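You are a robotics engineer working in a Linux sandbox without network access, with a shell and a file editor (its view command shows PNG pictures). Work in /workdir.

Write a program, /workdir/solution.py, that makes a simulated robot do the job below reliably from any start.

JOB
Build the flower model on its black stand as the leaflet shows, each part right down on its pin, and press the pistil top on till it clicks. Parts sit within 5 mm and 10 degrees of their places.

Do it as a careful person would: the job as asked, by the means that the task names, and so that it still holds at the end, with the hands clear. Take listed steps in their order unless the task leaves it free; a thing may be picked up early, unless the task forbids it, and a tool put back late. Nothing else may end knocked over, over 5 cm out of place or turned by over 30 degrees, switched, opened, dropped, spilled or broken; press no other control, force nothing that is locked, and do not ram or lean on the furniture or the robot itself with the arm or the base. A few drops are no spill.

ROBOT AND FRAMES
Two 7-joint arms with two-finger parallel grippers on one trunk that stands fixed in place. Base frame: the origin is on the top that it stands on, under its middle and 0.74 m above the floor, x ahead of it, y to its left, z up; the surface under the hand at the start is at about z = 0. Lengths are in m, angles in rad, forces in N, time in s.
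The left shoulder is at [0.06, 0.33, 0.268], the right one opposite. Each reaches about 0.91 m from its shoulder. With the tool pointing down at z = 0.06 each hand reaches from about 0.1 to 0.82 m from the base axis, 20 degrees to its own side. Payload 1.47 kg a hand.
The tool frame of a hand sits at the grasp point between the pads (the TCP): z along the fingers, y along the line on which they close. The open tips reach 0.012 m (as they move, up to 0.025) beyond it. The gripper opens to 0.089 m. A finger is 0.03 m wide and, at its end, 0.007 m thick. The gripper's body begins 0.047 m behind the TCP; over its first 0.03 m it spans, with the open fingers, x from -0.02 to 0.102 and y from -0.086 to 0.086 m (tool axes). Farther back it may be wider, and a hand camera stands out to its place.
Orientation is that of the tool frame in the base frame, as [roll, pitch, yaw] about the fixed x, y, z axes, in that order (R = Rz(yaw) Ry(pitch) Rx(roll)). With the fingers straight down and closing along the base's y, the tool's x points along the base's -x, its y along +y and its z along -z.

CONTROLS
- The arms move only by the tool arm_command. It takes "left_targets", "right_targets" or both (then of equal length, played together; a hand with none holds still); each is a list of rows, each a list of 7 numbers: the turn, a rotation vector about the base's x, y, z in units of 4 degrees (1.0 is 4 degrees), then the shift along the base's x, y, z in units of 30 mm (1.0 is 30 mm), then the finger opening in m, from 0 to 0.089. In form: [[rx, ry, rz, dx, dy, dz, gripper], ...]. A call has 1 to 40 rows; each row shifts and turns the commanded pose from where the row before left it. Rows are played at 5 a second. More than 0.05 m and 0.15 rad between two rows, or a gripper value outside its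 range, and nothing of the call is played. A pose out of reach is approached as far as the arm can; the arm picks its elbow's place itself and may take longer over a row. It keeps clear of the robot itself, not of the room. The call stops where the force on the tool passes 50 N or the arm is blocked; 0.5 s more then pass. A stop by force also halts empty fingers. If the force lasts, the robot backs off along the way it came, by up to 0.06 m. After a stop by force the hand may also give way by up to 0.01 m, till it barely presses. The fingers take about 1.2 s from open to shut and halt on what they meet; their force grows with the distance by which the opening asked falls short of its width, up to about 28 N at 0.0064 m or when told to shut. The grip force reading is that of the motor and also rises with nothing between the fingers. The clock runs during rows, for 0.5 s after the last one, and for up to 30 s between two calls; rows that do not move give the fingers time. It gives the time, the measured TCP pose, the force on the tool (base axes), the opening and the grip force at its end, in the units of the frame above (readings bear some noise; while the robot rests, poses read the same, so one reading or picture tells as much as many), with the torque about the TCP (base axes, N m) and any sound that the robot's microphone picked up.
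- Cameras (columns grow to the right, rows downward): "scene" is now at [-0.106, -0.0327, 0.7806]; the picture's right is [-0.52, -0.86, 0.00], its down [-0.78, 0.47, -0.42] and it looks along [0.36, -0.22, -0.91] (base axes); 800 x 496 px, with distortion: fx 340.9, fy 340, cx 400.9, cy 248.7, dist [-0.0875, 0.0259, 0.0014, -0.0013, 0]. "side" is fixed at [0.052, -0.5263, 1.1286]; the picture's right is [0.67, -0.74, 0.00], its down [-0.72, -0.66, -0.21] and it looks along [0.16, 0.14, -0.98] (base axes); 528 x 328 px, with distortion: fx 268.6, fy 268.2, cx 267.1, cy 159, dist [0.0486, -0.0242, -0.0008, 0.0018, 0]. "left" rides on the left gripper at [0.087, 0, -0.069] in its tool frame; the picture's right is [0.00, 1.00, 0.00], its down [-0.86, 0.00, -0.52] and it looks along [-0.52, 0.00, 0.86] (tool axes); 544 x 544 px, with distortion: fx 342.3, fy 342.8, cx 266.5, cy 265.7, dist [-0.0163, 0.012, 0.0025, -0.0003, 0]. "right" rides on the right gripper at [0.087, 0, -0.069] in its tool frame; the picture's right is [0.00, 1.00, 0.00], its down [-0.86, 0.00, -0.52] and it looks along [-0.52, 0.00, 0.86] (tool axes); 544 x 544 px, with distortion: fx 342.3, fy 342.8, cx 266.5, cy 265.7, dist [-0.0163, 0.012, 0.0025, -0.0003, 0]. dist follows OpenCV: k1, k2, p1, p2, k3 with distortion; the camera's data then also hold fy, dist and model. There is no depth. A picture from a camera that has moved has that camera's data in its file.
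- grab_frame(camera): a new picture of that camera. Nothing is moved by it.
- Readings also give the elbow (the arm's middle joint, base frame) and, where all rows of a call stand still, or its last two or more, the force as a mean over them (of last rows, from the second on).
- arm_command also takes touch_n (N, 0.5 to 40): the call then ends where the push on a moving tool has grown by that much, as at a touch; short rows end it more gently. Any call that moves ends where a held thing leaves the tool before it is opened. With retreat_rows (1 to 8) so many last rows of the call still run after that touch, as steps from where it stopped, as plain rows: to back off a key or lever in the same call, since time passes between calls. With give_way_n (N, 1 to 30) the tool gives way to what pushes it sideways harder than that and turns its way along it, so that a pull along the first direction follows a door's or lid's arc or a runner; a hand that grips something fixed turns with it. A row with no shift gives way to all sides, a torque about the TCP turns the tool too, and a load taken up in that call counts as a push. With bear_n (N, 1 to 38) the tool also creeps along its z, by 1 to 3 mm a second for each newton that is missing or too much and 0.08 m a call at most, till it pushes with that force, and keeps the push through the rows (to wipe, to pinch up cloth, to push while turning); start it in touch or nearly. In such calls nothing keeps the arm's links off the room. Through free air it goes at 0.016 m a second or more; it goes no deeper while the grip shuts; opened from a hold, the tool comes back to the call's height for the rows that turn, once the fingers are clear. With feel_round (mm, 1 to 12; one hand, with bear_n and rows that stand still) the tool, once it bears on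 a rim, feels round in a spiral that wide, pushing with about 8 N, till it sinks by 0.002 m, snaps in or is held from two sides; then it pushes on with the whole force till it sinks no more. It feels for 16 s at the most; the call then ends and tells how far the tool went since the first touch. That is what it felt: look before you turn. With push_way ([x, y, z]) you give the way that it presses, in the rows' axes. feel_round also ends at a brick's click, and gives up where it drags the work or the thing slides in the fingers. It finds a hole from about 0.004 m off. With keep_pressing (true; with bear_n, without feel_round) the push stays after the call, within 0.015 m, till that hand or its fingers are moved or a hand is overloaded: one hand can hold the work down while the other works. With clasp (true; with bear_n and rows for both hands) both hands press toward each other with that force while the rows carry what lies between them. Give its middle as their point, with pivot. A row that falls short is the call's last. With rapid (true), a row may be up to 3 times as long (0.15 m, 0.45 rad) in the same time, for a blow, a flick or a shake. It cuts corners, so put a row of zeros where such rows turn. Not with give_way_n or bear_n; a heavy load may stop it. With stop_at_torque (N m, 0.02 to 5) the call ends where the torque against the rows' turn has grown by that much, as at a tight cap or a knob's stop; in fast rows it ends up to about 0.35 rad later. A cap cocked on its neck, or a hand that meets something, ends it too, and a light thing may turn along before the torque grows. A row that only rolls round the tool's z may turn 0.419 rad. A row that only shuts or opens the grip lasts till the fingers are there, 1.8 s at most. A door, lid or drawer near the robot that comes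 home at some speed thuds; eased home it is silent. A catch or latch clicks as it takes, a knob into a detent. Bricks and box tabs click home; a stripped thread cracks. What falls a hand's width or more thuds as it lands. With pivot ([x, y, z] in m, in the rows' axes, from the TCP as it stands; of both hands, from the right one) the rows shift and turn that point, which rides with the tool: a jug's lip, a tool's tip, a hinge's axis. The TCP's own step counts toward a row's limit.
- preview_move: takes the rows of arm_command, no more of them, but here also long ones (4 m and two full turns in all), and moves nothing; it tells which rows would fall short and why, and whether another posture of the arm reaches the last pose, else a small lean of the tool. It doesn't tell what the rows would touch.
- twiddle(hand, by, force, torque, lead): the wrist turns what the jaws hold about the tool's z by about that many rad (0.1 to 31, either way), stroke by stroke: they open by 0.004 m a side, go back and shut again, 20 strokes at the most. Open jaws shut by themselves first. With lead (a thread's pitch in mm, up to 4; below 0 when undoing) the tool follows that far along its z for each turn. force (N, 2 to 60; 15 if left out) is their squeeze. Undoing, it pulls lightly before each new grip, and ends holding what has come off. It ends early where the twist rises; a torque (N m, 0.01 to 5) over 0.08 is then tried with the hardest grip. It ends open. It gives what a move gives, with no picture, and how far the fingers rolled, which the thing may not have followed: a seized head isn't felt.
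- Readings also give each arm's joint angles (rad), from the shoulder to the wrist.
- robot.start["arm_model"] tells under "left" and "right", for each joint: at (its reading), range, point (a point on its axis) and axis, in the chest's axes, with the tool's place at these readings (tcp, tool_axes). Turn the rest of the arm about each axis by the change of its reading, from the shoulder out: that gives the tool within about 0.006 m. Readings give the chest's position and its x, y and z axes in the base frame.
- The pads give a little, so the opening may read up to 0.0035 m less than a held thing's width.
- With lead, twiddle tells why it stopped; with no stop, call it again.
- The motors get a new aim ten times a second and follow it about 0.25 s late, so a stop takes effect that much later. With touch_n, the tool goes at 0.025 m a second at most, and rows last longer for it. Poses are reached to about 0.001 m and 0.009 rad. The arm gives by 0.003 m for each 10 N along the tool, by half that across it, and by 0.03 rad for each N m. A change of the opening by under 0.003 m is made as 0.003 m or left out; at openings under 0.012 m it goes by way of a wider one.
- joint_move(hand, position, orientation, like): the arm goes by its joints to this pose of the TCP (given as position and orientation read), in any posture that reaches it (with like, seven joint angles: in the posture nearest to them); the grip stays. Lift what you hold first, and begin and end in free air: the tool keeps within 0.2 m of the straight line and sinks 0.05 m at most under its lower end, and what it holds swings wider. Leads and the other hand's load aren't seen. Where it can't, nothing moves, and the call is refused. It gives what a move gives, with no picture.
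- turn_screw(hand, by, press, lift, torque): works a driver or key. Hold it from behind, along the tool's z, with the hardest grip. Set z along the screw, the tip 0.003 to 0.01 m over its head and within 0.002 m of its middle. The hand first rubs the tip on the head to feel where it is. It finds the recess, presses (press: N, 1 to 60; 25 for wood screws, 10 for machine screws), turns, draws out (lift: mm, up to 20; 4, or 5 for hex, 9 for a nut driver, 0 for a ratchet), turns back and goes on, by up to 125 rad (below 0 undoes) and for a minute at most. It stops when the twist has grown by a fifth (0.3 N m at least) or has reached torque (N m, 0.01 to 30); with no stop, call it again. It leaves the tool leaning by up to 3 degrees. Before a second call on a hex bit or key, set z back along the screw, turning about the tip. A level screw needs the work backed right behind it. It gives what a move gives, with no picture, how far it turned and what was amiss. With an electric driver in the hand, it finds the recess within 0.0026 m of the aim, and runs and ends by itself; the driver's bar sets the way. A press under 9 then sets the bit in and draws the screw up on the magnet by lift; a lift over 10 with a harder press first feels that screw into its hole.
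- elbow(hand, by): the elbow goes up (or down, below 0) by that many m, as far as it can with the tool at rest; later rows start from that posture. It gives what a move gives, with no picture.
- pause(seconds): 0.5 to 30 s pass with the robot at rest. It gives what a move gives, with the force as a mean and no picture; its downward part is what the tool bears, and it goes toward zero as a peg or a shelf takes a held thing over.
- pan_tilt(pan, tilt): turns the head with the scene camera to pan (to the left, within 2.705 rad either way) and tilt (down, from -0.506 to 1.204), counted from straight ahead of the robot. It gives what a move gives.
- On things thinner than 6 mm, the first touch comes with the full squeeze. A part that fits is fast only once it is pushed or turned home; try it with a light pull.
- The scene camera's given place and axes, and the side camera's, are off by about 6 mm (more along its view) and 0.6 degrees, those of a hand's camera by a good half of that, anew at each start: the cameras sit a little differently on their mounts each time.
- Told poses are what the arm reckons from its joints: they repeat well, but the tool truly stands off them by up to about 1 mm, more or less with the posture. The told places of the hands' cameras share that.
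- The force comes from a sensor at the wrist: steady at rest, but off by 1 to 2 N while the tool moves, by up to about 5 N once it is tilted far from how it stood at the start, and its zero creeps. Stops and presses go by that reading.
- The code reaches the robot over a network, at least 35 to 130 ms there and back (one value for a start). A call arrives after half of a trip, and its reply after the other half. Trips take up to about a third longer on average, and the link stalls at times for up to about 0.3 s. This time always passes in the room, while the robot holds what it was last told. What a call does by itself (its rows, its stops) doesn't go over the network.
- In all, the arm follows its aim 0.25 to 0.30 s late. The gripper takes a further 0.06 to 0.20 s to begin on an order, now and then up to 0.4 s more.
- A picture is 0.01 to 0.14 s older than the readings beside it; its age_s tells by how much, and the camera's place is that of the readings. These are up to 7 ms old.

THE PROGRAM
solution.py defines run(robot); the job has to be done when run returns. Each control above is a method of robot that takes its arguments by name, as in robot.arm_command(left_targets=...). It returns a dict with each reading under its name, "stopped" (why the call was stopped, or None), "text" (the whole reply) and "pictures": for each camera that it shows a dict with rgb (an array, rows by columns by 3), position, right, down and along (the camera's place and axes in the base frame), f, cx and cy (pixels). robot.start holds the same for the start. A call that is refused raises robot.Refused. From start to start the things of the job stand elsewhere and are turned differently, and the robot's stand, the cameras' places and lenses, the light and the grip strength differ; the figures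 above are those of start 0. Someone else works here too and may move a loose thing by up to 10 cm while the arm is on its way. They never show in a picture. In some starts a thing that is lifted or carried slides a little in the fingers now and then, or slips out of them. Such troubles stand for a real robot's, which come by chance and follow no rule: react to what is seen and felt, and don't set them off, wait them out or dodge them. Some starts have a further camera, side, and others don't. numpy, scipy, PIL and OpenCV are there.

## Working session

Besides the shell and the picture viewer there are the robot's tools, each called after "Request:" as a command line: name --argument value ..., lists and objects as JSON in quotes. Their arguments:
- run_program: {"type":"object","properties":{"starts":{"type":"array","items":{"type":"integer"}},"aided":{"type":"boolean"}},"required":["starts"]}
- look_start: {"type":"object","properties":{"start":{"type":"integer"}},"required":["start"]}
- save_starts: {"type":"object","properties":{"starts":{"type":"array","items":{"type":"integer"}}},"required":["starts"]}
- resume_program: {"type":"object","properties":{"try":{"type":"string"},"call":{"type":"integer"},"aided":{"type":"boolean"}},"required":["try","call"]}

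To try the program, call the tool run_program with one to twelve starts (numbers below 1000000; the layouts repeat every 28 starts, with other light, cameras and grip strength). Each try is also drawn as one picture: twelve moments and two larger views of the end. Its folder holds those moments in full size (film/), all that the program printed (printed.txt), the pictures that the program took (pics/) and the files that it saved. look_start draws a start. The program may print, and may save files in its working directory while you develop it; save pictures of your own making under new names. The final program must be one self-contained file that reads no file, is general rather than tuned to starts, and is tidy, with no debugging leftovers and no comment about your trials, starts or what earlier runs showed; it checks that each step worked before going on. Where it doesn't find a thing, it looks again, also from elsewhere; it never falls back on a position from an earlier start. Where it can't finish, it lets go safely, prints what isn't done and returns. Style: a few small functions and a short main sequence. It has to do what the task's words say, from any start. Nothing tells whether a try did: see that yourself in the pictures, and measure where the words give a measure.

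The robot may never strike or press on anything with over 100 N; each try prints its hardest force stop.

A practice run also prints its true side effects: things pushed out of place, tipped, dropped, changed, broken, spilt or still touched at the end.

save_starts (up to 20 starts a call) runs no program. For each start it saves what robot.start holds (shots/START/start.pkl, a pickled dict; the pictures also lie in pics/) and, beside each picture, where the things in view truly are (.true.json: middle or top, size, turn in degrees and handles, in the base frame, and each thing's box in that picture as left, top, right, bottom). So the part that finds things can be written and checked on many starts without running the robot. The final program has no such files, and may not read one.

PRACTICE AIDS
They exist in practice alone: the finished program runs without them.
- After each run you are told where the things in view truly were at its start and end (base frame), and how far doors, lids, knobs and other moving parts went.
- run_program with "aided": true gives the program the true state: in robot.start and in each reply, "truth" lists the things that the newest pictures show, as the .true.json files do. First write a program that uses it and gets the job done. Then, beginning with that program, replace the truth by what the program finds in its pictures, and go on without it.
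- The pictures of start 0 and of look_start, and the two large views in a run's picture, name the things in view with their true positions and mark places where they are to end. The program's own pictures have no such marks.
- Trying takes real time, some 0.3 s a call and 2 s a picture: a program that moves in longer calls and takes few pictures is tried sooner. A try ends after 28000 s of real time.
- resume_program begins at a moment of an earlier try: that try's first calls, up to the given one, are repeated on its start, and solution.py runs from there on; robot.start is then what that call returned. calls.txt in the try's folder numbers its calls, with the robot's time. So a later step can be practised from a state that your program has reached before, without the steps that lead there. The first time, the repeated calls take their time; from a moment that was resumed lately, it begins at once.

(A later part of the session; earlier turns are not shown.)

```bash
cd /workdir; sed -n 303,393p src/g_hands.py; sed -n 1,170p src/f_grasp.py | sed -n 120,170p; cat src/e_cell.py
```

```text
def make_room(cell, kind):
    """Moves aside the loose parts that the next parts on the stand would cover or shut in."""
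    ghosts = cell.flower([kind])
    outline = cKDTree(np.vstack([ghost.points[:, :2] for ghost in ghosts]))
    for part in cell.loose():
        while part.tries[Planner.clear] < 3:
            gap = outline.query(part.points[:, :2])[0].min()
            in_the_way = gap < 0.005 or gap < 0.07 and not Planner(cell, part, ghosts).aside()
            if not (in_the_way and relocate(cell, part, Planner.clear)):
                break


def advance(cell, kind):
    """Makes one move toward seating a part of a kind: the simplest of those that have been tried least.

    Toppled blades go first, while they have the choice of pins."""
    parts = sorted(cell.loose([kind]), key=lambda part: norm(part.centre - cell.stand.centre))
    if not parts:
        raise Lost(f"a {kind} is missing")
    ways = Planner.direct, Planner.detour, Planner.sideways
    toppled = [part for part in parts if kind in BLADED and part.T[2, 2] < 0.5]
    neighbours = [other for part in parts + cell.flower([kind]) for other in cell.around(part, 0.07) if other.loose]
    moves = [*product(toppled, ways), *((part, how) for how in ways for part in parts),
             *product(parts + neighbours, [Planner.clear])]
    turns = {(part, how): part.tries[how] // (2 if how is Planner.direct else 1) for part, how in moves}
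    if not any(relocate(cell, *move) for move in sorted(turns, key=turns.get) if turns[move] < 3):
        cell.mishaps.clear()
        raise Lost(f"no way to take a {kind}")


def build(cell):
    """Does the leaflet's steps in their order, as far as they are still to be done, and checks the whole."""
    settle(cell)
    for kind in SEATS:
        if cell.free_seats(kind):
            free_stand(cell)
            make_room(cell, kind)
        while cell.free_seats(kind):
            advance(cell, kind)
            settle(cell)
    cell.audit()
    settle(cell)
    if any(map(cell.free_seats, SEATS)):
        raise Lost("a part is no longer on its pin")


def recover(cell, lost):
    """Empties the hands and, if things are not where they were, looks for them anew."""
    for arm in cell.arms:
        if arm.part:
            arm.holds()
            look_at_hand(cell, arm)
            if lost:
                cell.follow_stand(arm)
            set_down(cell, arm)
    if lost:
        cell.survey()


def finish(cell):
    """Takes the hands out of the way and tells what isn't done."""
    for arm in cell.arms:
        if arm.part:
            arm.move(shift(z=-0.4) @ arm.aim, stride=0.005, touch_n=3)
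            let_go(cell, arm)
            arm.move(shift(z=0.1) @ arm.aim)
        with suppress(Trouble):
            cell.park(arm)
            arm.grip(WIDE)
    for kind in SEATS:
        if cell.free_seats(kind):
            print(f"Not done: {len(cell.free_seats(kind))} of the {kind} parts.")
    if not any(part.clicked for part in cell.seated()):
        print("Not done: the pistil top hasn't clicked.")


def run(robot):
    cell, lost, setbacks = Cell(robot), True, Counter()
    with suppress(Spent):
        while max(setbacks.values(), default=0) < 6:
            try:
                recover(cell, lost)
                lost = False
                build(cell)
                log("COMPLETE")  #D
                break
            except Trouble as trouble:
                log("TROUBLE", trouble)  #D
                lost = lost or isinstance(trouble, Lost)
                setbacks[str(trouble), len(cell.seated())] += 1
    finish(cell)
    "pistil": [(0, 0, 0), (0, 96, 0)], "core": [(0, 0, 0), (0, 90, 2)],
    "cup": [(0, 0, 0), (0, 40, 3), (0, 84, 4)], "stamen": [(0, 92, 0), (0, 0, 0)]}
KEEP_OFF = (0.05, 0.11, 0.15), (0.076, 0.068, 0.062)  # heights, and how far the robot keeps its hands off a column there
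Plan = namedtuple("Plan", "arm grasp play source end posture out lift")


def cheapest(entries, *stages):
    """Best-first search: each stage turns an item into further items at further costs."""
    order, deadline = count(), process_time() + 75
    heap = [(cost, next(order), 0, item) for cost, item in entries]
    heapify(heap)
    while heap and process_time() < deadline:
        cost, _, stage, item = heappop(heap)
        if stage == len(stages):
            return item
        for more, further in stages[stage](*item):
            if more < np.inf:
                heappush(heap, (cost + more, next(order), stage + 1, further))
    return None


def alike(kind, T):
    """The poses that a part's symmetry makes the same; for a lying one, those with y level."""
    if kind in BLADED:
        return [T]
    if abs(T[2, 2]) > 0.9:
        poses = [T @ turn("z", yaw * DEG) for yaw in range(0, 360, 15)]
    else:
        poses = [T @ turn("z", np.arctan2(T[2, 1], T[2, 0]) + yaw) for yaw in (0, np.pi)]
    if kind == "core":
        poses += [each @ shift(z=2 * SHAPES[kind].centre[2]) @ turn("y", np.pi) for each in poses]
    return poses


class Planner:
    """Finds how one part can be taken and put down among all else, which it knows as a height map."""

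    def __init__(self, cell, part, ghosts=()):
        self.cell, self.part, self.room, self.under = cell, part, cell.room(part), None
        self.corner, self.size = np.float32([-0.3, -1.2]), (1100, 2200)
        points = np.vstack([thing.points for thing in [*cell.others(part), *ghosts]])
        heights = np.zeros(self.size, np.float32)
        np.maximum.at(heights.ravel(), self.cells(points), points[:, 2].astype(np.float32))
        brushes = [cv2.getStructuringElement(cv2.MORPH_ELLIPSE, (round(2 * gap / MM) + 1,) * 2) for gap in GAPS]
        self.heights = [cv2.dilate(heights, brush).ravel() + gap for brush, gap in zip(brushes, GAPS.astype(np.float32))]
        self.bare = heights.ravel()

    def cells(self, points):
        i, j = np.clip((points[:, :2] - self.corner) * 1000 + 0.5, 0, np.array(self.size) - 1).astype(int).T
        return i * self.size[1] + j



# ---------------------------------------------------------------- the work place

def aimed(eye, target, heading):
    """The tool pose whose camera looks from eye to target, with the fingers on the side of `heading`."""
    along, side = unit(np.subtract(target, eye)), np.array([np.cos(heading), np.sin(heading), 0])
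    down = unit(side - (side @ along) * along)
    return pose(np.c_[np.cross(down, along), down, along], eye) @ inv(MOUNT)


class Cell:
    """The arms and all that is known of the things on the table."""

    def __init__(self, robot):
        readings = dict(robot.start)
        self.arms = left, right = [Arm(robot, hand, readings) for hand in ("left", "right")]
        left.other, right.other = right, left
        self.things, self.stand, self.surveys, self.mishaps = [], None, 0, []
        self.fixtures = [Thing("trunk", pose())] + [Thing("column", shift(*arm.chain.shoulder[:2])) for arm in self.arms]

    @contextmanager
    def venture(self, arm, tool):
        """Remembers a tool pose if the work at it goes wrong."""
        try:
            yield
        except Trouble:
            self.mishaps.append((arm, tool))
            raise

    def others(self, *left_out):
        return [thing for thing in self.things + self.fixtures if thing not in left_out]

    def around(self, part, reach):
        """The things that come within reach of a part, the nearest first."""
        tree = cKDTree(part.points)
        gaps = {thing: tree.query(thing.points, distance_upper_bound=reach)[0].min() for thing in self.others(part)}
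        return sorted((thing for thing in gaps if gaps[thing] < reach), key=gaps.get)

    def loose(self, kinds=SEATS):
        return [thing for thing in self.things if thing.kind in kinds and thing.loose]

    def seated(self):
        return [thing for thing in self.things if thing.seat is not None]

    def free_seats(self, kind):
        return [seat for seat in SEATS[kind] if not any(part.seat is seat for part in self.things)]

    def flower(self, kinds=SEATS):
        """The parts as they are to sit in the end."""
        return [Thing(kind, self.stand.T @ seat) for kind in kinds for seat in SEATS[kind]]

    def work_area(self):
        """The low and the high corner of the stretch of table on which parts may be laid."""
        return np.array([(0.04, -0.4), (0.57, 0.45)]) + (0, self.stand.T[1, 3])

    def off_table(self, point):
        """How far a point lies outside that stretch."""
        return norm(point[:2] - np.clip(point[:2], *self.work_area()))

    def place_stand(self, T):
        """Notes where the stand is, with the parts that sit on it."""
        for thing in self.seated():
            thing.T = T @ inv(self.stand.T) @ thing.T
        self.stand.T = T

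    def room(self, *left_out):
        """The points that the arms keep off; a cautious guess as long as nothing is known."""
        if not self.things:
            return cKDTree(np.vstack([grid(np.arange(x, 0.7, 0.03), np.arange(y, 1, 0.03), [z])
                                      for x, y, z in ((0.2, -1, 0.12), (0.46, -0.7, 0.2), (0.5, -0.7, 0.29))]))
        return cKDTree(thinned(np.vstack([thing.points for thing in self.others(*left_out, *self.fixtures[1:])]), 0.008))

    def go(self, arm, poses):
        """Brings the tool to the best reachable of some poses."""
        room = self.room()
        goal, _ = min((arm.postures([T], room) for T in poses), key=lambda found: found[1])
        if goal is None:
            raise Trouble(f"the {arm.hand} arm doesn't reach there")
        arm.travel(goal, room)

    def park(self, arm):
        """Takes an arm out of the other's way."""
        if arm.rest is None:
            place = (0.12, 0.7 * np.sign(arm.chain.shoulder[1]), 0.38)
            self.go(arm, [pose(p=place) @ pointing_down(heading) for heading in np.arange(8) * np.pi / 4])
            arm.rest, arm.bulk = arm.posture, arm.balls()
        elif np.abs(arm.posture - arm.rest).max() > 0.15:
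            arm.travel(arm.rest, self.room())

    def overview(self, arm, ys, xs):
        """Pictures of a stretch of the table from above."""
        self.park(arm.other)
        arm.grip(0 if arm.part else WIDE)
        views = []
        for i, y in enumerate(ys):
            for x in xs[::1 if i % 2 else -1]:
                x = max(x, 0.25) if abs(y - arm.chain.shoulder[1]) < 0.11 else x
                with suppress(Trouble):
                    self.go(arm, [aimed((x, y, 0.41), (x, y, 0), heading) for heading in np.arange(12) * np.pi / 6])
                    views.append(arm.picture())
        if arm.camera.mount is MOUNT:
            arm.camera.calibrate(views)
        return views

    def survey(self):
        """Looks over the whole table, each time from other places, and finds all things anew."""
        ys, xs = np.arange(-0.81, 0.6, 0.19) + 0.06 * (self.surveys % 3), (0.16 - 0.05 * (self.surveys % 2), 0.41)
        self.surveys += 1
        views = self.overview(self.arms[1], ys[:4], xs) + self.overview(self.arms[0], ys[4:], xs)
        T = find_stand(views, self.seated(), self.stand and self.stand.T)
        self.stand = self.stand or Thing("stand", T)
        self.place_stand(T)
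        furnishings = find_furnishings(views, self.stand)
        for arm in self.arms:
            arm.wall = furnishings["leaflet"].points[:, 0].max() + 0.055
        near = self.audit() if self.things else []
        known = [self.stand, *furnishings.values(), *self.seated()]
        wanted = [kind for kind in SEATS for _ in self.free_seats(kind)]
        offers = find_parts(views, known, wanted)
        sure = [part for part in offers if part.worth > SURE]
        for floor in (0, 0.02, 0.04, 0.06, 0.08, 0.1) if near else ():
            offers += find_parts(near, known + sure, lacking(wanted, sure), patch(self.stand.centre, floor))
        self.things = known + choose(offers, wanted)
        log("survey", fmt(self.stand.T), " ".join(f"{t.kind[:3]}{100 * t.worth:.0f}" for t in self.loose()))  #D

    def follow_stand(self, arm):
        """Finds the stand anew around where it was."""
        x, y = self.stand.T[:2, 3]
        views = self.overview(arm, (y - 0.09, y + 0.09), (x - 0.12, x + 0.04))
        self.place_stand(find_stand(views, self.seated(), self.stand.T))
        log("follow", fmt(self.stand.T))  #D

    def stand_in(self, views, part=None):
        """Where close pictures have the stand, or None if they show that it isn't there. `part` may be anywhere."""
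        sight, shape = Sight(views, [part] if part else []), assembly(set(self.seated()) - {part})
        T = sight.fit(shape, self.stand.T, (4, 2, 1.5), (0.001, 0.001, 0.001, 0.002, 0.002, 0.006))
        support, shown = sight.support(shape, T), len(sight.rows(shape, T, 2))
        if support < 0.5 and shown > 100:
            pushed = sight.fit(shape, self.stand.T, (10, 7, 5, 3, 2, 1.5), (0.005, 0.005, 0.0005, 0.002, 0.002, 0.03))
            if sight.support(shape, pushed) > support + 0.04:
                T, support = pushed, sight.support(shape, pushed)
        log("  stand", round(support, 2), shown, fmt(inv(self.stand.T) @ T))  #D
        if support > 0.22 and shown > 50:
            return T
        return self.stand.T if shown < 150 else None

    def seat_in(self, views, seat, part=None):
        """Where close pictures have a place on the stand. What is known of the stand is brought up to date."""
        T = self.stand_in(views, part)
        if T is None:
            raise Lost("the stand is no longer where it was")
        self.place_stand(shift(*T[:2, 3]) @ turn("z", np.arctan2(T[1, 0], T[0, 0])))
        return T @ seat

    def height_on_pin(self, views, part, place):
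        """How far above its place pictures show a part: infinite if it isn't on that pin, NaN if it is hidden."""
        sight = Sight(views, {self.stand, *self.seated()} - {part})
        starts = [shift(z=z) @ place for z in np.arange(5) * 0.004]
        T = max((sight.fit(part.shape, T, (4, 2, 1.5), ON_PIN, T) for T in starts),
                key=lambda T: sight.support(part.shape, T) - 8 * (T - place)[2, 3])
        off, support = untwist(inv(place) @ T), sight.support(part.shape, T)
        log("  on pin", round(support, 2), fmt(inv(place) @ T), part.kind, len(sight.rows(part.shape, place, 2)), views[0].name)  #D
        if support > 0.25 and norm(off[:2]) < 0.003 and norm(off[3:]) < 9 * DEG:
            return off[2]
        return np.inf if len(sight.rows(part.shape, place, 2)) > 20 else np.nan

    def audit(self):
        """Sees from several sides which pins bear a part, and how far down it sits. Gives the pictures."""
        arm = min(self.arms, key=lambda arm: norm(arm.chain.shoulder - self.stand.centre))
        views = list(islice(self.looks(arm, self.stand, 0.27), 4))
        T, kind = self.seat_in(views, pose()), next(filter(self.free_seats, SEATS), None)
        for seat in self.free_seats(kind) if kind else ():
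            part = Thing(kind, T @ seat)
            if colour_share(part, Sight(views, self.seated())) > 0.4 and self.height_on_pin(views, part, part.T) < 0.012:
                part.seat = seat
                self.things.append(part)
        for part in self.seated():
            if part.kind != "core" or self.free_seats("pistil"):
                part.raised = self.height_on_pin(views, part, T @ part.seat)
                if np.isinf(part.raised):
                    self.things.remove(part)
        return views

    def looks(self, arm, subject, distance=0.21):
        """Yields pictures of a thing, each from another side."""
        self.park(arm.other)
        room, target = self.room(), subject.centre
        ways = np.array([apply(turn("z", around * DEG) @ turn("y", off * DEG), [(0, 0, 1)])[0]
                         for off in (12, 38) for around in range(0, 360, 90 if off < 20 else 45)])
        screens = cKDTree(np.vstack([thing.points for thing in self.others(subject)]))
        rays = target + ways[:, None] * np.arange(0.03, distance, 0.006)[:, None]
        penalty = 0.8 * (screens.query(rays, distance_upper_bound=0.008)[0] < 1).any(1)
        for extra in (0, 0.06, 0.12):
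            choices = [(k, aimed(target + (distance + extra) * way, target, heading))
                       for k, way in enumerate(ways) for heading in np.arange(6) * np.pi / 3]
            while True:
                choices.sort(key=lambda choice: penalty[choice[0]] + 0.3 * norm(untwist(inv(arm.tool) @ choice[1])[3:]))
                found = ((k, *arm.postures([T], room)) for k, T in choices if penalty[k] < 5)
                found = list(islice((each for each in found if each[1] is not None), 12))
                if not found:
                    break
                k, goal, _ = min(found, key=lambda each: each[2] + penalty[each[0]])
                arm.travel(goal, room)
                arm.grip(WIDE)
                yield arm.picture()
                penalty += 9 * ramp(ways @ ways[k], np.cos(50 * DEG), np.cos(20 * DEG)) ** 2

    def inspect(self, arm, part):
        """Finds from close by just how a loose part and its neighbours lie. Gives the pictures."""
        looks, views, floor = self.looks(arm, part), [], part.points[:, 2].min() - 0.005
        spot = apply(part.T, part.shape.samples[~pale_samples(part.kind)]).mean(0)
        for more in (2, 2):
            views += islice(looks, more)
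            found = find_part(part.kind, views, spot, floor * (floor > 0.01), self.others(part), [part.T])
            if found.worth < 0.45:
                farther = find_parts(views, self.others(part), [part.kind], patch(spot, 0))
                found = next((thing for thing in farther if thing.worth > 0.45), found)
            log("  inspect", part.kind, len(views), round(found.worth, 2), "moved", (found.centre - part.centre) / MM, "tilt", round(tiltof(found.T)))  #D
            if found.worth > 0.45:
                break
        if found.worth < 0.25 or any(overlap(found, other) for other in self.others(part) if other.kind == part.kind):
            raise Lost(f"a {part.kind} is no longer where it was")
        part.T = found.T
        for other in self.around(part, 0.06):
            if other.loose or "board" in other.kind:
                sight = Sight(views, self.around(other, 0.06))
                T = sight.fit(other.shape, other.T, (4, 2, 1.5), FLAT if "board" in other.kind else NEARLY)
                other.T = T if sight.support(other.shape, T) > max(0.4, sight.support(other.shape, other.T)) else other.T
        return views
```

```bash
cd /workdir; cat src/d_arm.py; ls runs/031_start50/ runs/031_start50/film; cd dev; OMP_NUM_THREADS=1 python v.py 031_start50 144 146 148 238 240 284 2>&1 | tail -3
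```

```text
# ---------------------------------------------------------------- arms

HAND_BALLS = MM * np.array([
    (0, 0, -240, 50), (0, 0, -185, 45), (0, -18, -135, 44), (0, 18, -135, 44), (4, -28, -80, 38),
    (4, 28, -80, 38), (95, 0, -81, 24), (62, 0, -110, 18), (-40, 0, -105, 26), (0, -62, -58, 28),
    (0, 62, -58, 28), (0, -36, -12, 28), (0, 36, -12, 28), (0, 0, 5, 28)])
WRIST_BALL, HAND_BALL = 11, 15
MARGINS = (0.04, 0.025, 0.025, 0.02)
TRUNK_BALLS = np.array([(0, 0, z, 0.05) for z in np.arange(0.0, 0.7, 0.05)] + [(-0.06, 0, 0.76, 0.13)])


def spin(axis, angles):
    K = np.cross(np.eye(3), axis)
    a = angles[..., None, None]
    return np.eye(3) + np.sin(a) * K + (1 - np.cos(a)) * (K @ K)


def turned(R, v):
    return (R @ v[..., None])[..., 0]


def angle_about(axis, u, v):
    return np.arctan2(np.cross(u, v) @ axis, (u * v).sum(-1) - (u @ axis) * (v @ axis))


def two_angles(first, second, u, v, branch):
    """Turns about two square axes that take u to v; NaN where there are none."""
    a, b = v @ first, u @ second
    with np.errstate(invalid="ignore"):
        c = branch * np.sqrt((u * u).sum(-1) - a * a - b * b)
    mid = a[..., None] * first + b[..., None] * second + c[..., None] * np.cross(first, second)
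    return angle_about(first, mid, v), angle_about(second, u, mid)


class Chain:
    """Kinematics of one arm, with balls that cover its links."""

    def __init__(self, start, hand):
        model, chest = start["arm_model"][hand], np.array(start["chest position"])
        self.at, self.limits = np.array(model["at"]), np.array(model["range"])
        self.points, self.axes = model["point"] + chest, unit(np.array(model["axis"]))
        axes = Rotation.from_matrix(np.transpose(model["tool_axes"])).as_matrix()
        self.tool = pose(axes, model["tcp"] + chest)
        self.shoulder, _, top, elbow, wrist = self.points[:5]
        w, up = self.axes, unit(top - self.shoulder)
        back = w[4] * np.sign(w[4] @ (elbow - wrist))
        balls = [(0, self.shoulder + side * 0.05 * w[1], 0.058) for side in (-1, 1)]
        balls += [(1, self.shoulder + 0.1 * up + side * 0.04 * w[1], 0.052) for side in (-1, 1)]
        balls += [(1, self.shoulder + 0.18 * up, 0.058), (2, self.shoulder + 0.25 * up, 0.055)]
        balls += [(2, elbow + side * 0.045 * w[3], 0.056) for side in (-1, 1)]
        balls += [(3, (wrist + 0.2 * back + elbow) / 2, 0.07), (3, wrist + 0.18 * back, 0.055)]
        balls += [(4, wrist + 0.09 * back, 0.06)]
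        balls += [(4, wrist + side * 0.035 * w[5], 0.05) for side in (-1, 1)]
        balls += [(6, apply(self.tool, [ball[:3]])[0], ball[3]) for ball in HAND_BALLS]
        self.links, self.centres, self.radii = (np.array(column) for column in zip(*balls))

    def frames(self, q):
        """How far each link has moved from the model's posture, for a stack of postures."""
        frames = np.zeros(q.shape + (4, 4))
        for i in range(7):
            R = spin(self.axes[i], q[..., i] - self.at[i])
            step = frames[..., i, :, :]
            step[..., :3, :3], step[..., :3, 3], step[..., 3, 3] = R, self.points[i] - R @ self.points[i], 1
            if i:
                frames[..., i, :, :] = frames[..., i - 1, :, :] @ step
        return frames

    def forward(self, q):
        """Tool poses and ball centres for a stack of postures."""
        frames = self.frames(q)
        links = frames[..., self.links, :3, :]
        return frames[..., 6, :, :] @ self.tool, turned(links[..., :3], self.centres) + links[..., 3]

    def inverse(self, T, samples=48):
        """Postures for a stack of tool poses, by last joint and branch; NaN where none is."""
        w, (shoulder, _, _, elbow, wrist, _, flange) = self.axes, self.points
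        d7 = np.linspace(*self.limits[6] * 0.94, samples)[:, None, None] - self.at[6]
        G = (T @ inv(self.tool))[:, None, None, None]
        R = G[..., :3, :3] @ spin(w[6], -d7)
        centre = G[..., :3, :3] @ flange + G[..., :3, 3] + R @ (wrist - flange)
        reach, fore, upper = shoulder - centre, wrist - elbow, shoulder - elbow
        bend = angle_about(w[3], fore, upper)
        with np.errstate(invalid="ignore"):
            inner = np.arccos((fore @ fore + upper @ upper - norm(reach) ** 2)
                              / (2 * norm(fore) * norm(upper)))
        d4 = bend - np.sign(bend) * inner
        d5, d6 = two_angles(w[4], w[5], turned(np.swapaxes(R, -1, -2), reach),
                            spin(w[3], -d4) @ upper - fore, np.array([[1], [-1]]))
        R = R @ spin(w[5], -d6) @ spin(w[4], -d5) @ spin(w[3], -d4)
        d1, d2 = two_angles(w[0], w[1], w[2], R @ w[2], np.array([1, -1]))
        d3 = angle_about(w[2], w[1], spin(w[1], -d2) @ spin(w[0], -d1) @ R @ w[1])
        q = np.stack(np.broadcast_arrays(d1, d2, d3, d4, d5, d6, d7), -1) + self.at
        middle = self.limits.mean(1)
        q = (q - middle + np.pi) % (2 * np.pi) - np.pi + middle
        return q.reshape(len(T), -1, 7)

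    def slack(self, q):
        """How far a posture is from its nearest joint limit or from a stretched elbow."""
        ends = np.minimum(q - self.limits[:, 0], self.limits[:, 1] - q).min(-1)
        return np.minimum(ends, q[..., 3] - 0.55)


class Arm:
    """One arm: its readings, its commanded pose and its safe ways through the room."""

    def __init__(self, robot, hand, readings):
        self.robot, self.hand, self.readings = robot, hand, readings
        self.chain = Chain(robot.start, hand)
        self.column = np.array([(*self.chain.shoulder[:2], z, 0.054) for z in (0.02, 0.08, 0.14, 0.2)])
        self.aim, self.asked, self.camera = self.tool, WIDE, Camera()
        self.other, self.rest, self.bulk, self.wall = None, None, self.balls(), 0.64
        self.refused, self.part, self.grasp = np.zeros((0, 7)), None, None

    def read(self, name):
        return np.array(self.readings[f"{self.hand}_{name}"])

    @property
    def posture(self):
        return self.read("joint angles")

    @property
    def opening(self):
        return float(self.read("opening"))

    @property
    def tool(self):
        return pose(Rotation.from_euler("xyz", self.read("orientation")).as_matrix(), self.read("position"))

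    def call(self, control, **arguments):
        reply = getattr(self.robot, control)(**arguments)
        self.readings.update(reply)
        return reply

    def move(self, T, opening=None, stride=0.03, **options):
        """Goes straight to a tool pose. Tells whether it got there without a stop."""
        self.asked = self.asked if opening is None else float(np.clip(opening, 0, WIDE))
        way = T[:3, 3] - self.aim[:3, 3]
        swing = Rotation.from_matrix(T[:3, :3] @ self.aim[:3, :3].T).as_rotvec()
        count = int(np.clip(np.ceil(max(norm(way) / stride, norm(swing) / 0.12)), 1, 40))
        row = [*(swing / count / (4 * DEG)).tolist(), *(way / count / 0.03).tolist(), self.asked]
        stopped = self.call("arm_command", **{f"{self.hand}_targets": [row] * count}, **options)["stopped"]
        if stopped:
            share = np.clip((self.tool - self.aim)[:3, 3] @ way / (way @ way + 1e-12), 0, 1)
            T = pose(Rotation.from_rotvec(share * swing).as_matrix() @ self.aim[:3, :3],
                     self.aim[:3, 3] + share * way)
        astray = norm((self.tool - T)[:3, 3]) > 0.006
        if astray: log("  ASTRAY", (self.tool - T)[:3, 3] / MM, self.readings["text"][:300].replace("\n", " | "))  #D
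        if astray or "blocked" in (stopped or ""):
            self.refused = np.vstack([self.refused, self.posture])
        self.aim = self.tool if astray else T
        return not (stopped or astray)

    def feel(self, depth, **options):
        """Goes down by some depth in a call in which the robot finds the tool's way by touch."""
        count = max(3, round(depth / 0.0007))
        rows = [[0, 0, 0, 0, 0, float(-depth / count / 0.03), self.asked]] * count
        self.call("arm_command", **{f"{self.hand}_targets": rows}, **options)
        self.aim = self.tool

    def grip(self, opening):
        if opening != self.asked:
            self.move(self.aim, opening)

    def holds(self):
        """Tells whether something is between the fingers, once they have had time to close."""
        self.call("pause", seconds=1.5)
        return self.opening > 0.001

    @property
    def load(self):
        """Points on what the hand holds, in the tool's frame."""
        return apply(inv(self.grasp.T), self.part.shape.samples[:40]) if self.part else np.zeros((0, 3))

    def picture(self):
        picture = self.call("grab_frame", camera=self.hand)["pictures"][self.hand]
        return View(self.camera, picture, self.read("position"), self.opening)

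    def balls(self):
        """Centres and radii of the whole arm as it stands."""
        return np.vstack([np.c_[self.chain.forward(self.posture)[1], self.chain.radii], self.column])

    def clearances(self, q, room, load, with_hand=True):
        """The gaps of each posture to the room, to the rest of the robot, to itself and to refused postures."""
        tool, centres = self.chain.forward(q)
        radii = self.chain.radii
        if with_hand:
            centres = np.concatenate([centres, apply(tool, load)], -2)
            radii = np.r_[radii, np.full(len(load), 0.012)]

        def gaps(mine, balls):
            apart = norm(centres[:, mine, None] - balls[..., None, :, :3])
            return (apart - radii[mine, None] - balls[..., None, :, 3]).min((1, 2))

        outer = slice(4, None if with_hand else HAND_BALL)
        free = np.minimum(room.query(centres[:, outer], distance_upper_bound=0.15)[0],
                          np.minimum(centres[:, outer, 2], self.wall - centres[:, outer, 0])) - radii[outer]
        upper, fore = np.split(np.dstack([centres, np.tile(radii, (len(q), 1))]), [6, WRIST_BALL], axis=1)[:2]
        own = np.minimum(gaps(slice(WRIST_BALL, outer.stop), self.column), gaps(slice(WRIST_BALL, None), upper) - 0.005)
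        own = np.minimum(own + 0.02 * (not with_hand), gaps(slice(WRIST_BALL, HAND_BALL), upper) + 0.004)
        own = np.minimum(own, gaps(slice(HAND_BALL, None), fore) + 0.02)
        refused = np.abs(q[:, None] - self.refused)[..., 1:6].max(2).min(1, initial=9)
        return np.c_[free.min(1), gaps(outer, np.vstack([TRUNK_BALLS, self.other.bulk + (0, 0, 0, 0.012)])),
                     own, 0.3 * (refused - 0.1)]

    def postures(self, path, room, load=None):
        """The best posture for the first of some tool poses that also serves the rest, and its cost."""
        q, load = self.chain.inverse(np.array(path)), self.load if load is None else load
        slack = self.chain.slack(q).min(0)
        fit = (slack > 0.08) & (np.abs(np.diff(q, axis=0)).max((0, 2), initial=0) < 1.5)
        q, slack = q[:, fit], slack[fit]
        elbow = self.chain.forward(q[0])[1][:, 6:8, 2].mean(1) - self.chain.shoulder[2]
        travel = np.abs(q[0] - self.posture) @ [1, 1, 0.6, 1, 0.8, 0.6, 0.3]
        costs = (0.12 * travel + 3 * np.maximum(0.35 - slack, 0) + 5 * np.maximum(0.24 - elbow, 0)
                 + 0.15 * np.abs(q[0, :, 2]))
        best = None, np.inf
        for some in np.split(costs.argsort(), [8, 32]):
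            if len(some) and costs[some[0]] < best[1] - 0.2:
                gap = np.min([self.clearances(each[some], room, load, not i) for i, each in enumerate(q)], axis=(0, 2))
                totals = np.where(gap > 0.008, costs[some] + 30 * np.maximum(0.035 - gap, 0), np.inf)
                if totals.min() < best[1]:
                    best = q[0, some[totals.argmin()]], totals.min()
        return best

    def route(self, goal, room):
        """Postures between which straight joint moves lead clear from here to the goal."""
        ends, random, load = np.array([self.posture, goal]), np.random.default_rng(len(self.refused)), self.load
        least = self.clearances(ends, room, load) - 0.003

        def toward(a, b, growth):
            """The farthest free posture on the way from a to b; the margins grow away from the ends."""
            steps = np.linspace(a, b, 2 + int(np.abs(b - a).max() / 0.05))
            margins = (least + growth * np.abs(steps[:, None] - ends).max(2, keepdims=True)).min(1)
            blocked = (self.clearances(steps, room, load) < np.minimum(margins, MARGINS)).any(1)
            return steps[max(0, blocked.argmax() - 3)] if blocked.any() else b

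        trees, via = [[[ends[0]]], [[ends[1]]]], ends[0]
        for attempt in range(1500):
            growth = max(0.01, 0.06 / (1 + attempt / 80))
            for tree in trees[::-1 if attempt % 2 else 1]:
                branch = min(tree, key=lambda branch: norm(branch[-1] - via))
                via = toward(branch[-1], via, growth)
                tree.append(branch + [via])
            if np.array_equal(trees[0][-1][-1], trees[1][-1][-1]):
                break
            stray = random.normal(0, 1, 7) * random.random() * min(1, 0.3 + attempt / 100)
            via = np.clip(ends[0] + random.random() * (ends[1] - ends[0]) + stray, *(self.chain.limits + (0.15, -0.15)).T)
        else:
            self.refused = np.vstack([self.refused, goal])
            raise Trouble(f"no free way for the {self.hand} arm")
        way, short = trees[0][-1] + trees[1][-1][-2::-1], [0]
        while short[-1] < len(way) - 1:
            short.append(next((i for i in range(len(way) - 1, short[-1] + 1, -1)
                               if toward(way[short[-1]], way[i], growth) is way[i]), short[-1] + 1))
        return [way[i] for i in short]

    def pieces(self, start, goal):
        """The ends of the pieces of a straight joint move, each short enough to keep the tool near a line."""
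        places = self.chain.forward(np.linspace(start, goal, 15))[0][:, :3, 3]
        off_line = norm(places - np.linspace(places[0], places[-1], 15)).max()
        if off_line > 0.12 or places[:, 2].min() < min(places[0, 2], places[-1, 2]) - 0.025:
            return self.pieces(start, (start + goal) / 2) + self.pieces((start + goal) / 2, goal)
        return [goal]

    def swing(self, start, goal):
        """Moves by the joints, in shorter steps if a long one is refused. Tells whether it came to that posture."""
        T = self.chain.forward(goal)[0]
        try:
            self.call("joint_move", hand=self.hand, position=T[:3, 3].tolist(), like=goal.tolist(),
                      orientation=Rotation.from_matrix(T[:3, :3]).as_euler("xyz").tolist())
        except self.robot.Refused:
            if np.abs(goal - start).max() > 0.12:
                return self.swing(start, (start + goal) / 2) and self.swing((start + goal) / 2, goal)
            self.refused = np.vstack([self.refused, goal])
            log("  BLACKLIST", np.round(goal, 2).tolist())  #D
            return False
        self.aim = T if norm((self.tool - T)[:3, 3]) < 0.006 else self.tool
        if self.aim is not T:
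            raise Lost(f"the {self.hand} arm was stopped on its way")
        if np.abs(self.posture - goal).max() > 0.25: log("  DEVIATION", np.round(self.posture - goal, 2).tolist(), np.round(goal, 2).tolist())  #D
        return np.abs(self.posture - goal).max() < 0.3

    def travel(self, goal, room):
        """Goes through free air to a posture."""
        for _ in range(6):
            way = self.route(goal, room)
            way = way[:1] + [posture for start, end in pairwise(way) for posture in self.pieces(start, end)]
            all(self.swing(start, end) for start, end in pairwise(way))
            if np.allclose(self.aim, self.chain.forward(goal)[0]):
                return
            if self.clearances(goal[None], room, self.load).min() < 0:
                break
        raise Trouble(f"the {self.hand} arm doesn't take that way")
runs/031_start50/:
calls.txt
film
film.png
log.txt
pics
printed.txt
solution.py
start.pkl
views.pkl

runs/031_start50/film:
00_0s.png
01_25s.png
02_82s.png
03_108s.png
04_158s.png
05_195s.png
06_232s.png
07_290s.png
08_364s.png
09_452s.png
10_565s.png
11_694s.png
```

View /workdir/my/v.png

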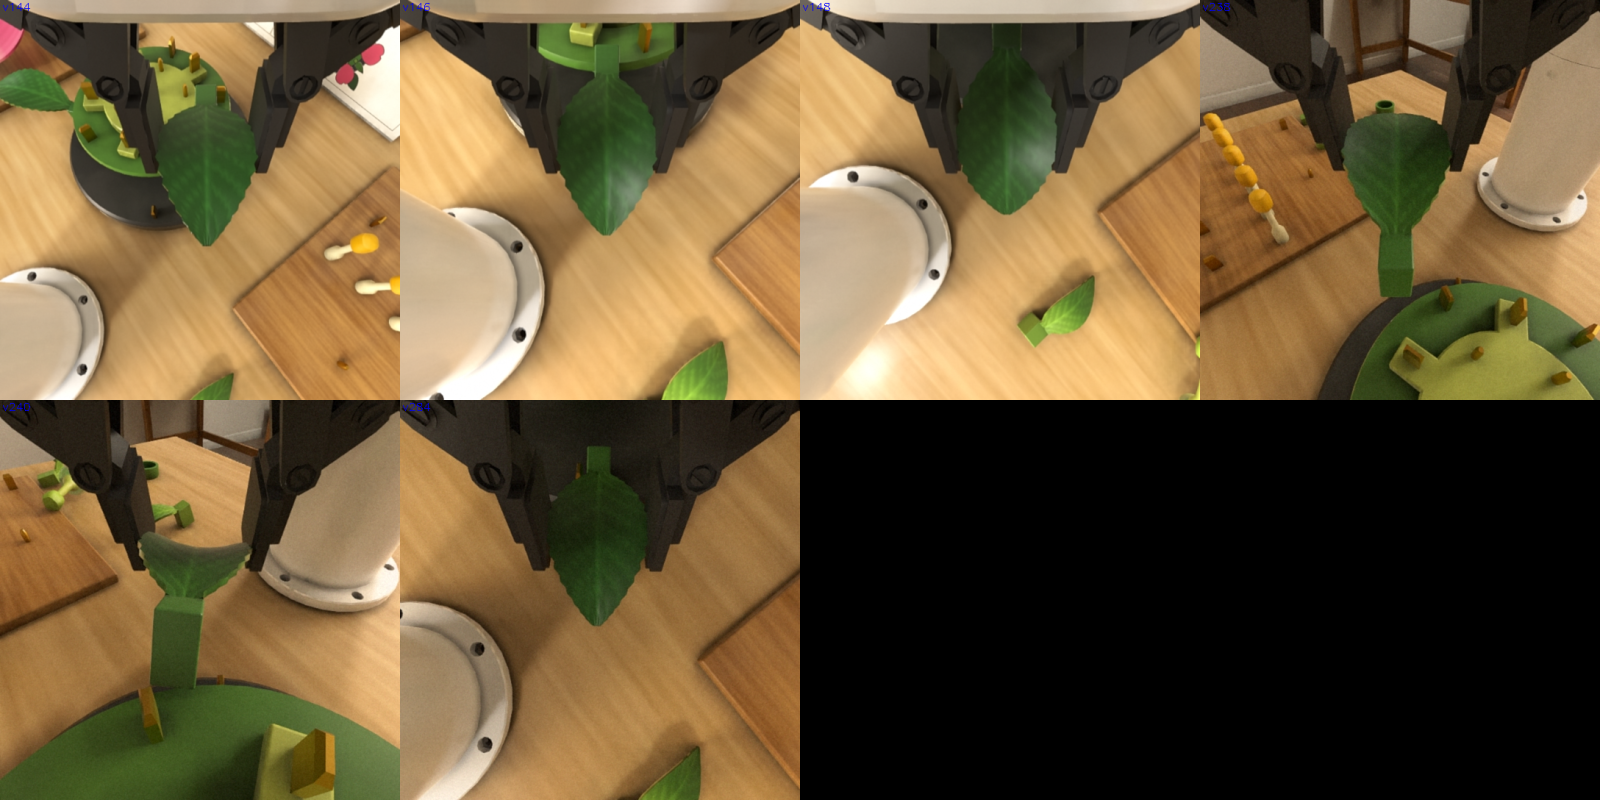

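```bash
cd /workdir; cp -r src my/src_ctx12a; grep -n "^LIFT\|^GAPS\|^BACK\|LIFT," src/*.py | head -5; sed -n 1,30p dev/t42.py; cat dev/ed.py; sed -n 1,60p dev/fake.py; grep -n "samples" src/b_shapes.py
```

```text
src/f_grasp.py:24:GAPS, GAP_COSTS = np.array([1, 2, 3, 5]) * MM, np.array([np.inf, 2.5, 1.0, 0.3, 0])
src/f_grasp.py:26:BACK, LIFT = 0.045, 0.048
from fake import *
def sh(cell,plan,f): print(describe(plan),(plan.end-plan.source)[:2,3]/MM,((plan.source@plan.grasp.T)[:3,3]/MM),plan.lift[:2,3]/MM)
lib.shove=sh; Cell.park=Cell.follow_stand=Arm.travel=lambda *a:None
for name,k,to in (('030_start22',50,None),('030_start22',120,None),('030_start20',420,(0.26,-0.34)),('030_start20',660,(0.27,-0.34))):
    c=Run(name).cell(k)
    for a in c.arms: a.part=None
    if to: c.place_stand(pose(c.stand.T[:3,:3],(*to,0)))
    t=time.time(); free_stand(c); print(len(c.seated()),round(time.time()-t))
import os
def path(p): return next(q for q in ('/workdir/'+p,'/workdir/src/'+p) if os.path.exists(q))
def sub(p,a,b,n=1):
    p=path(p); s=open(p).read(); assert a in s,(p,a); open(p,'w').write(s.replace(a,b) if n==0 else s.replace(a,b,n))
def between(p,a,b,new):
    p=path(p); s=open(p).read(); i=s.index(a); j=s.index(b,i) if b else len(s); open(p,'w').write(s[:i]+new+s[j:])
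from lib import *
class Fake:
    class Refused(Exception): pass
    def __init__(s,n): s.start=pickle.load(open(f'/workdir/shots/{n}/start.pkl','rb'))
def cell(s,parts=True):
    c=Cell(Fake(s))
    for h,(m,w) in pickle.load(open(f'/workdir/my/cal{s}.pkl','rb')).items():
        a=c.arms[h=='right']; a.camera.mount,a.camera.wood=m,w
    c.things=[Thing(*x) for f in ('furn','parts')[:1+parts] for x in pickle.load(open(f'/workdir/my/{f}{s}.pkl','rb'))]
    c.stand=c.things[0]
    room=c.room()
    for a in c.arms: a.wall=c.things[3].points[:,0].max()+0.055
    for arm in c.arms[::-1]+c.arms:
        place=np.array([0.12,0.7*np.sign(arm.chain.shoulder[1]),0.38])
        q,_=min((arm.postures([pose(p=place)@pointing_down(h)],room) for h in np.arange(8)*np.pi/4),key=lambda f:f[1])
        if q is not None: arm.readings[arm.hand+'_joint angles']=q; arm.bulk=arm.balls()
    return c
exec(open('/workdir/dev/xlog.py').read().split("_call, _picture")[0]); exec("def snapshot"+open('/workdir/dev/xlog.py').read().split("def snapshot")[1].split("def call(")[0])
def log(*a): print(*a)
class Run:
    """a logged try: r=Run('015_start4'); r.view(111); r.cell(111)"""
    def __init__(s,name):
        s.dir=f'/workdir/runs/{name}'; s.n=int(name.split('start')[1]); s.recs={}
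        with open(s.dir+'/views.pkl','rb') as f:
            while True:
                try: d=pickle.load(f); s.recs[d['call']]=d
                except EOFError: break
        s.files=dict(zip(sorted(s.recs),[f for f in sorted(glob.glob(s.dir+'/pics/*.png'),key=lambda f:int(os.path.basename(f).split('_')[0])) if not os.path.basename(f).startswith('000')]))
    def view(s,k):
        d=s.recs[k]; cam=Camera(); h=d['hand']; cam.mount,cam.wood=s.recs[max(s.recs)]['arms'][h][:2]
        v=View(cam,dict(d['pic'],rgb=cv2.imread(s.files[k])[:,:,::-1].copy()),d[h+'_position'],d[h+'_opening']); v.name=f'v{k}'; v.d=d; v.side=h; return v
    def cell(s,k):
        k=min(j for j in s.recs if j>=k); d=s.recs[k]
        f=Fake.__new__(Fake); f.start=pickle.load(open(s.dir+'/start.pkl','rb')) if os.path.exists(s.dir+'/start.pkl') else Fake(s.n).start
        c=Cell(f); restore(c,d); c.arms[0].readings.update({a:b for a,b in d.items() if a.startswith(('left','right'))})
        for a in c.arms: a.aim=a.tool
        return c
    def draw(s,k,kinds=None,things=None):
        v=s.view(k); c=s.cell(k); im=v.rgb[:,:,::-1].copy()
        for t in things or [t for t in c.things+[a.part for a in c.arms if a.part] if kinds is None or t.kind in kinds]:
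            for a in v.outline(t.shape,t.T,v.hand)[1][::2]: cv2.circle(im,tuple((a*16).round().astype(int)),10,(255,255,0),-1,cv2.LINE_AA,4)
        im=im[::-1,::-1].copy(); cv2.putText(im,v.name,(3,14),0,0.5,(255,0,0),1); return im
import lib
lib.log,lib.fmt,lib.tiltof,lib.describe,lib.state=log,fmt,tiltof,describe,state
66:        self.samples, self.sample_normals = points[:400], self.normals[face[:400]]
```

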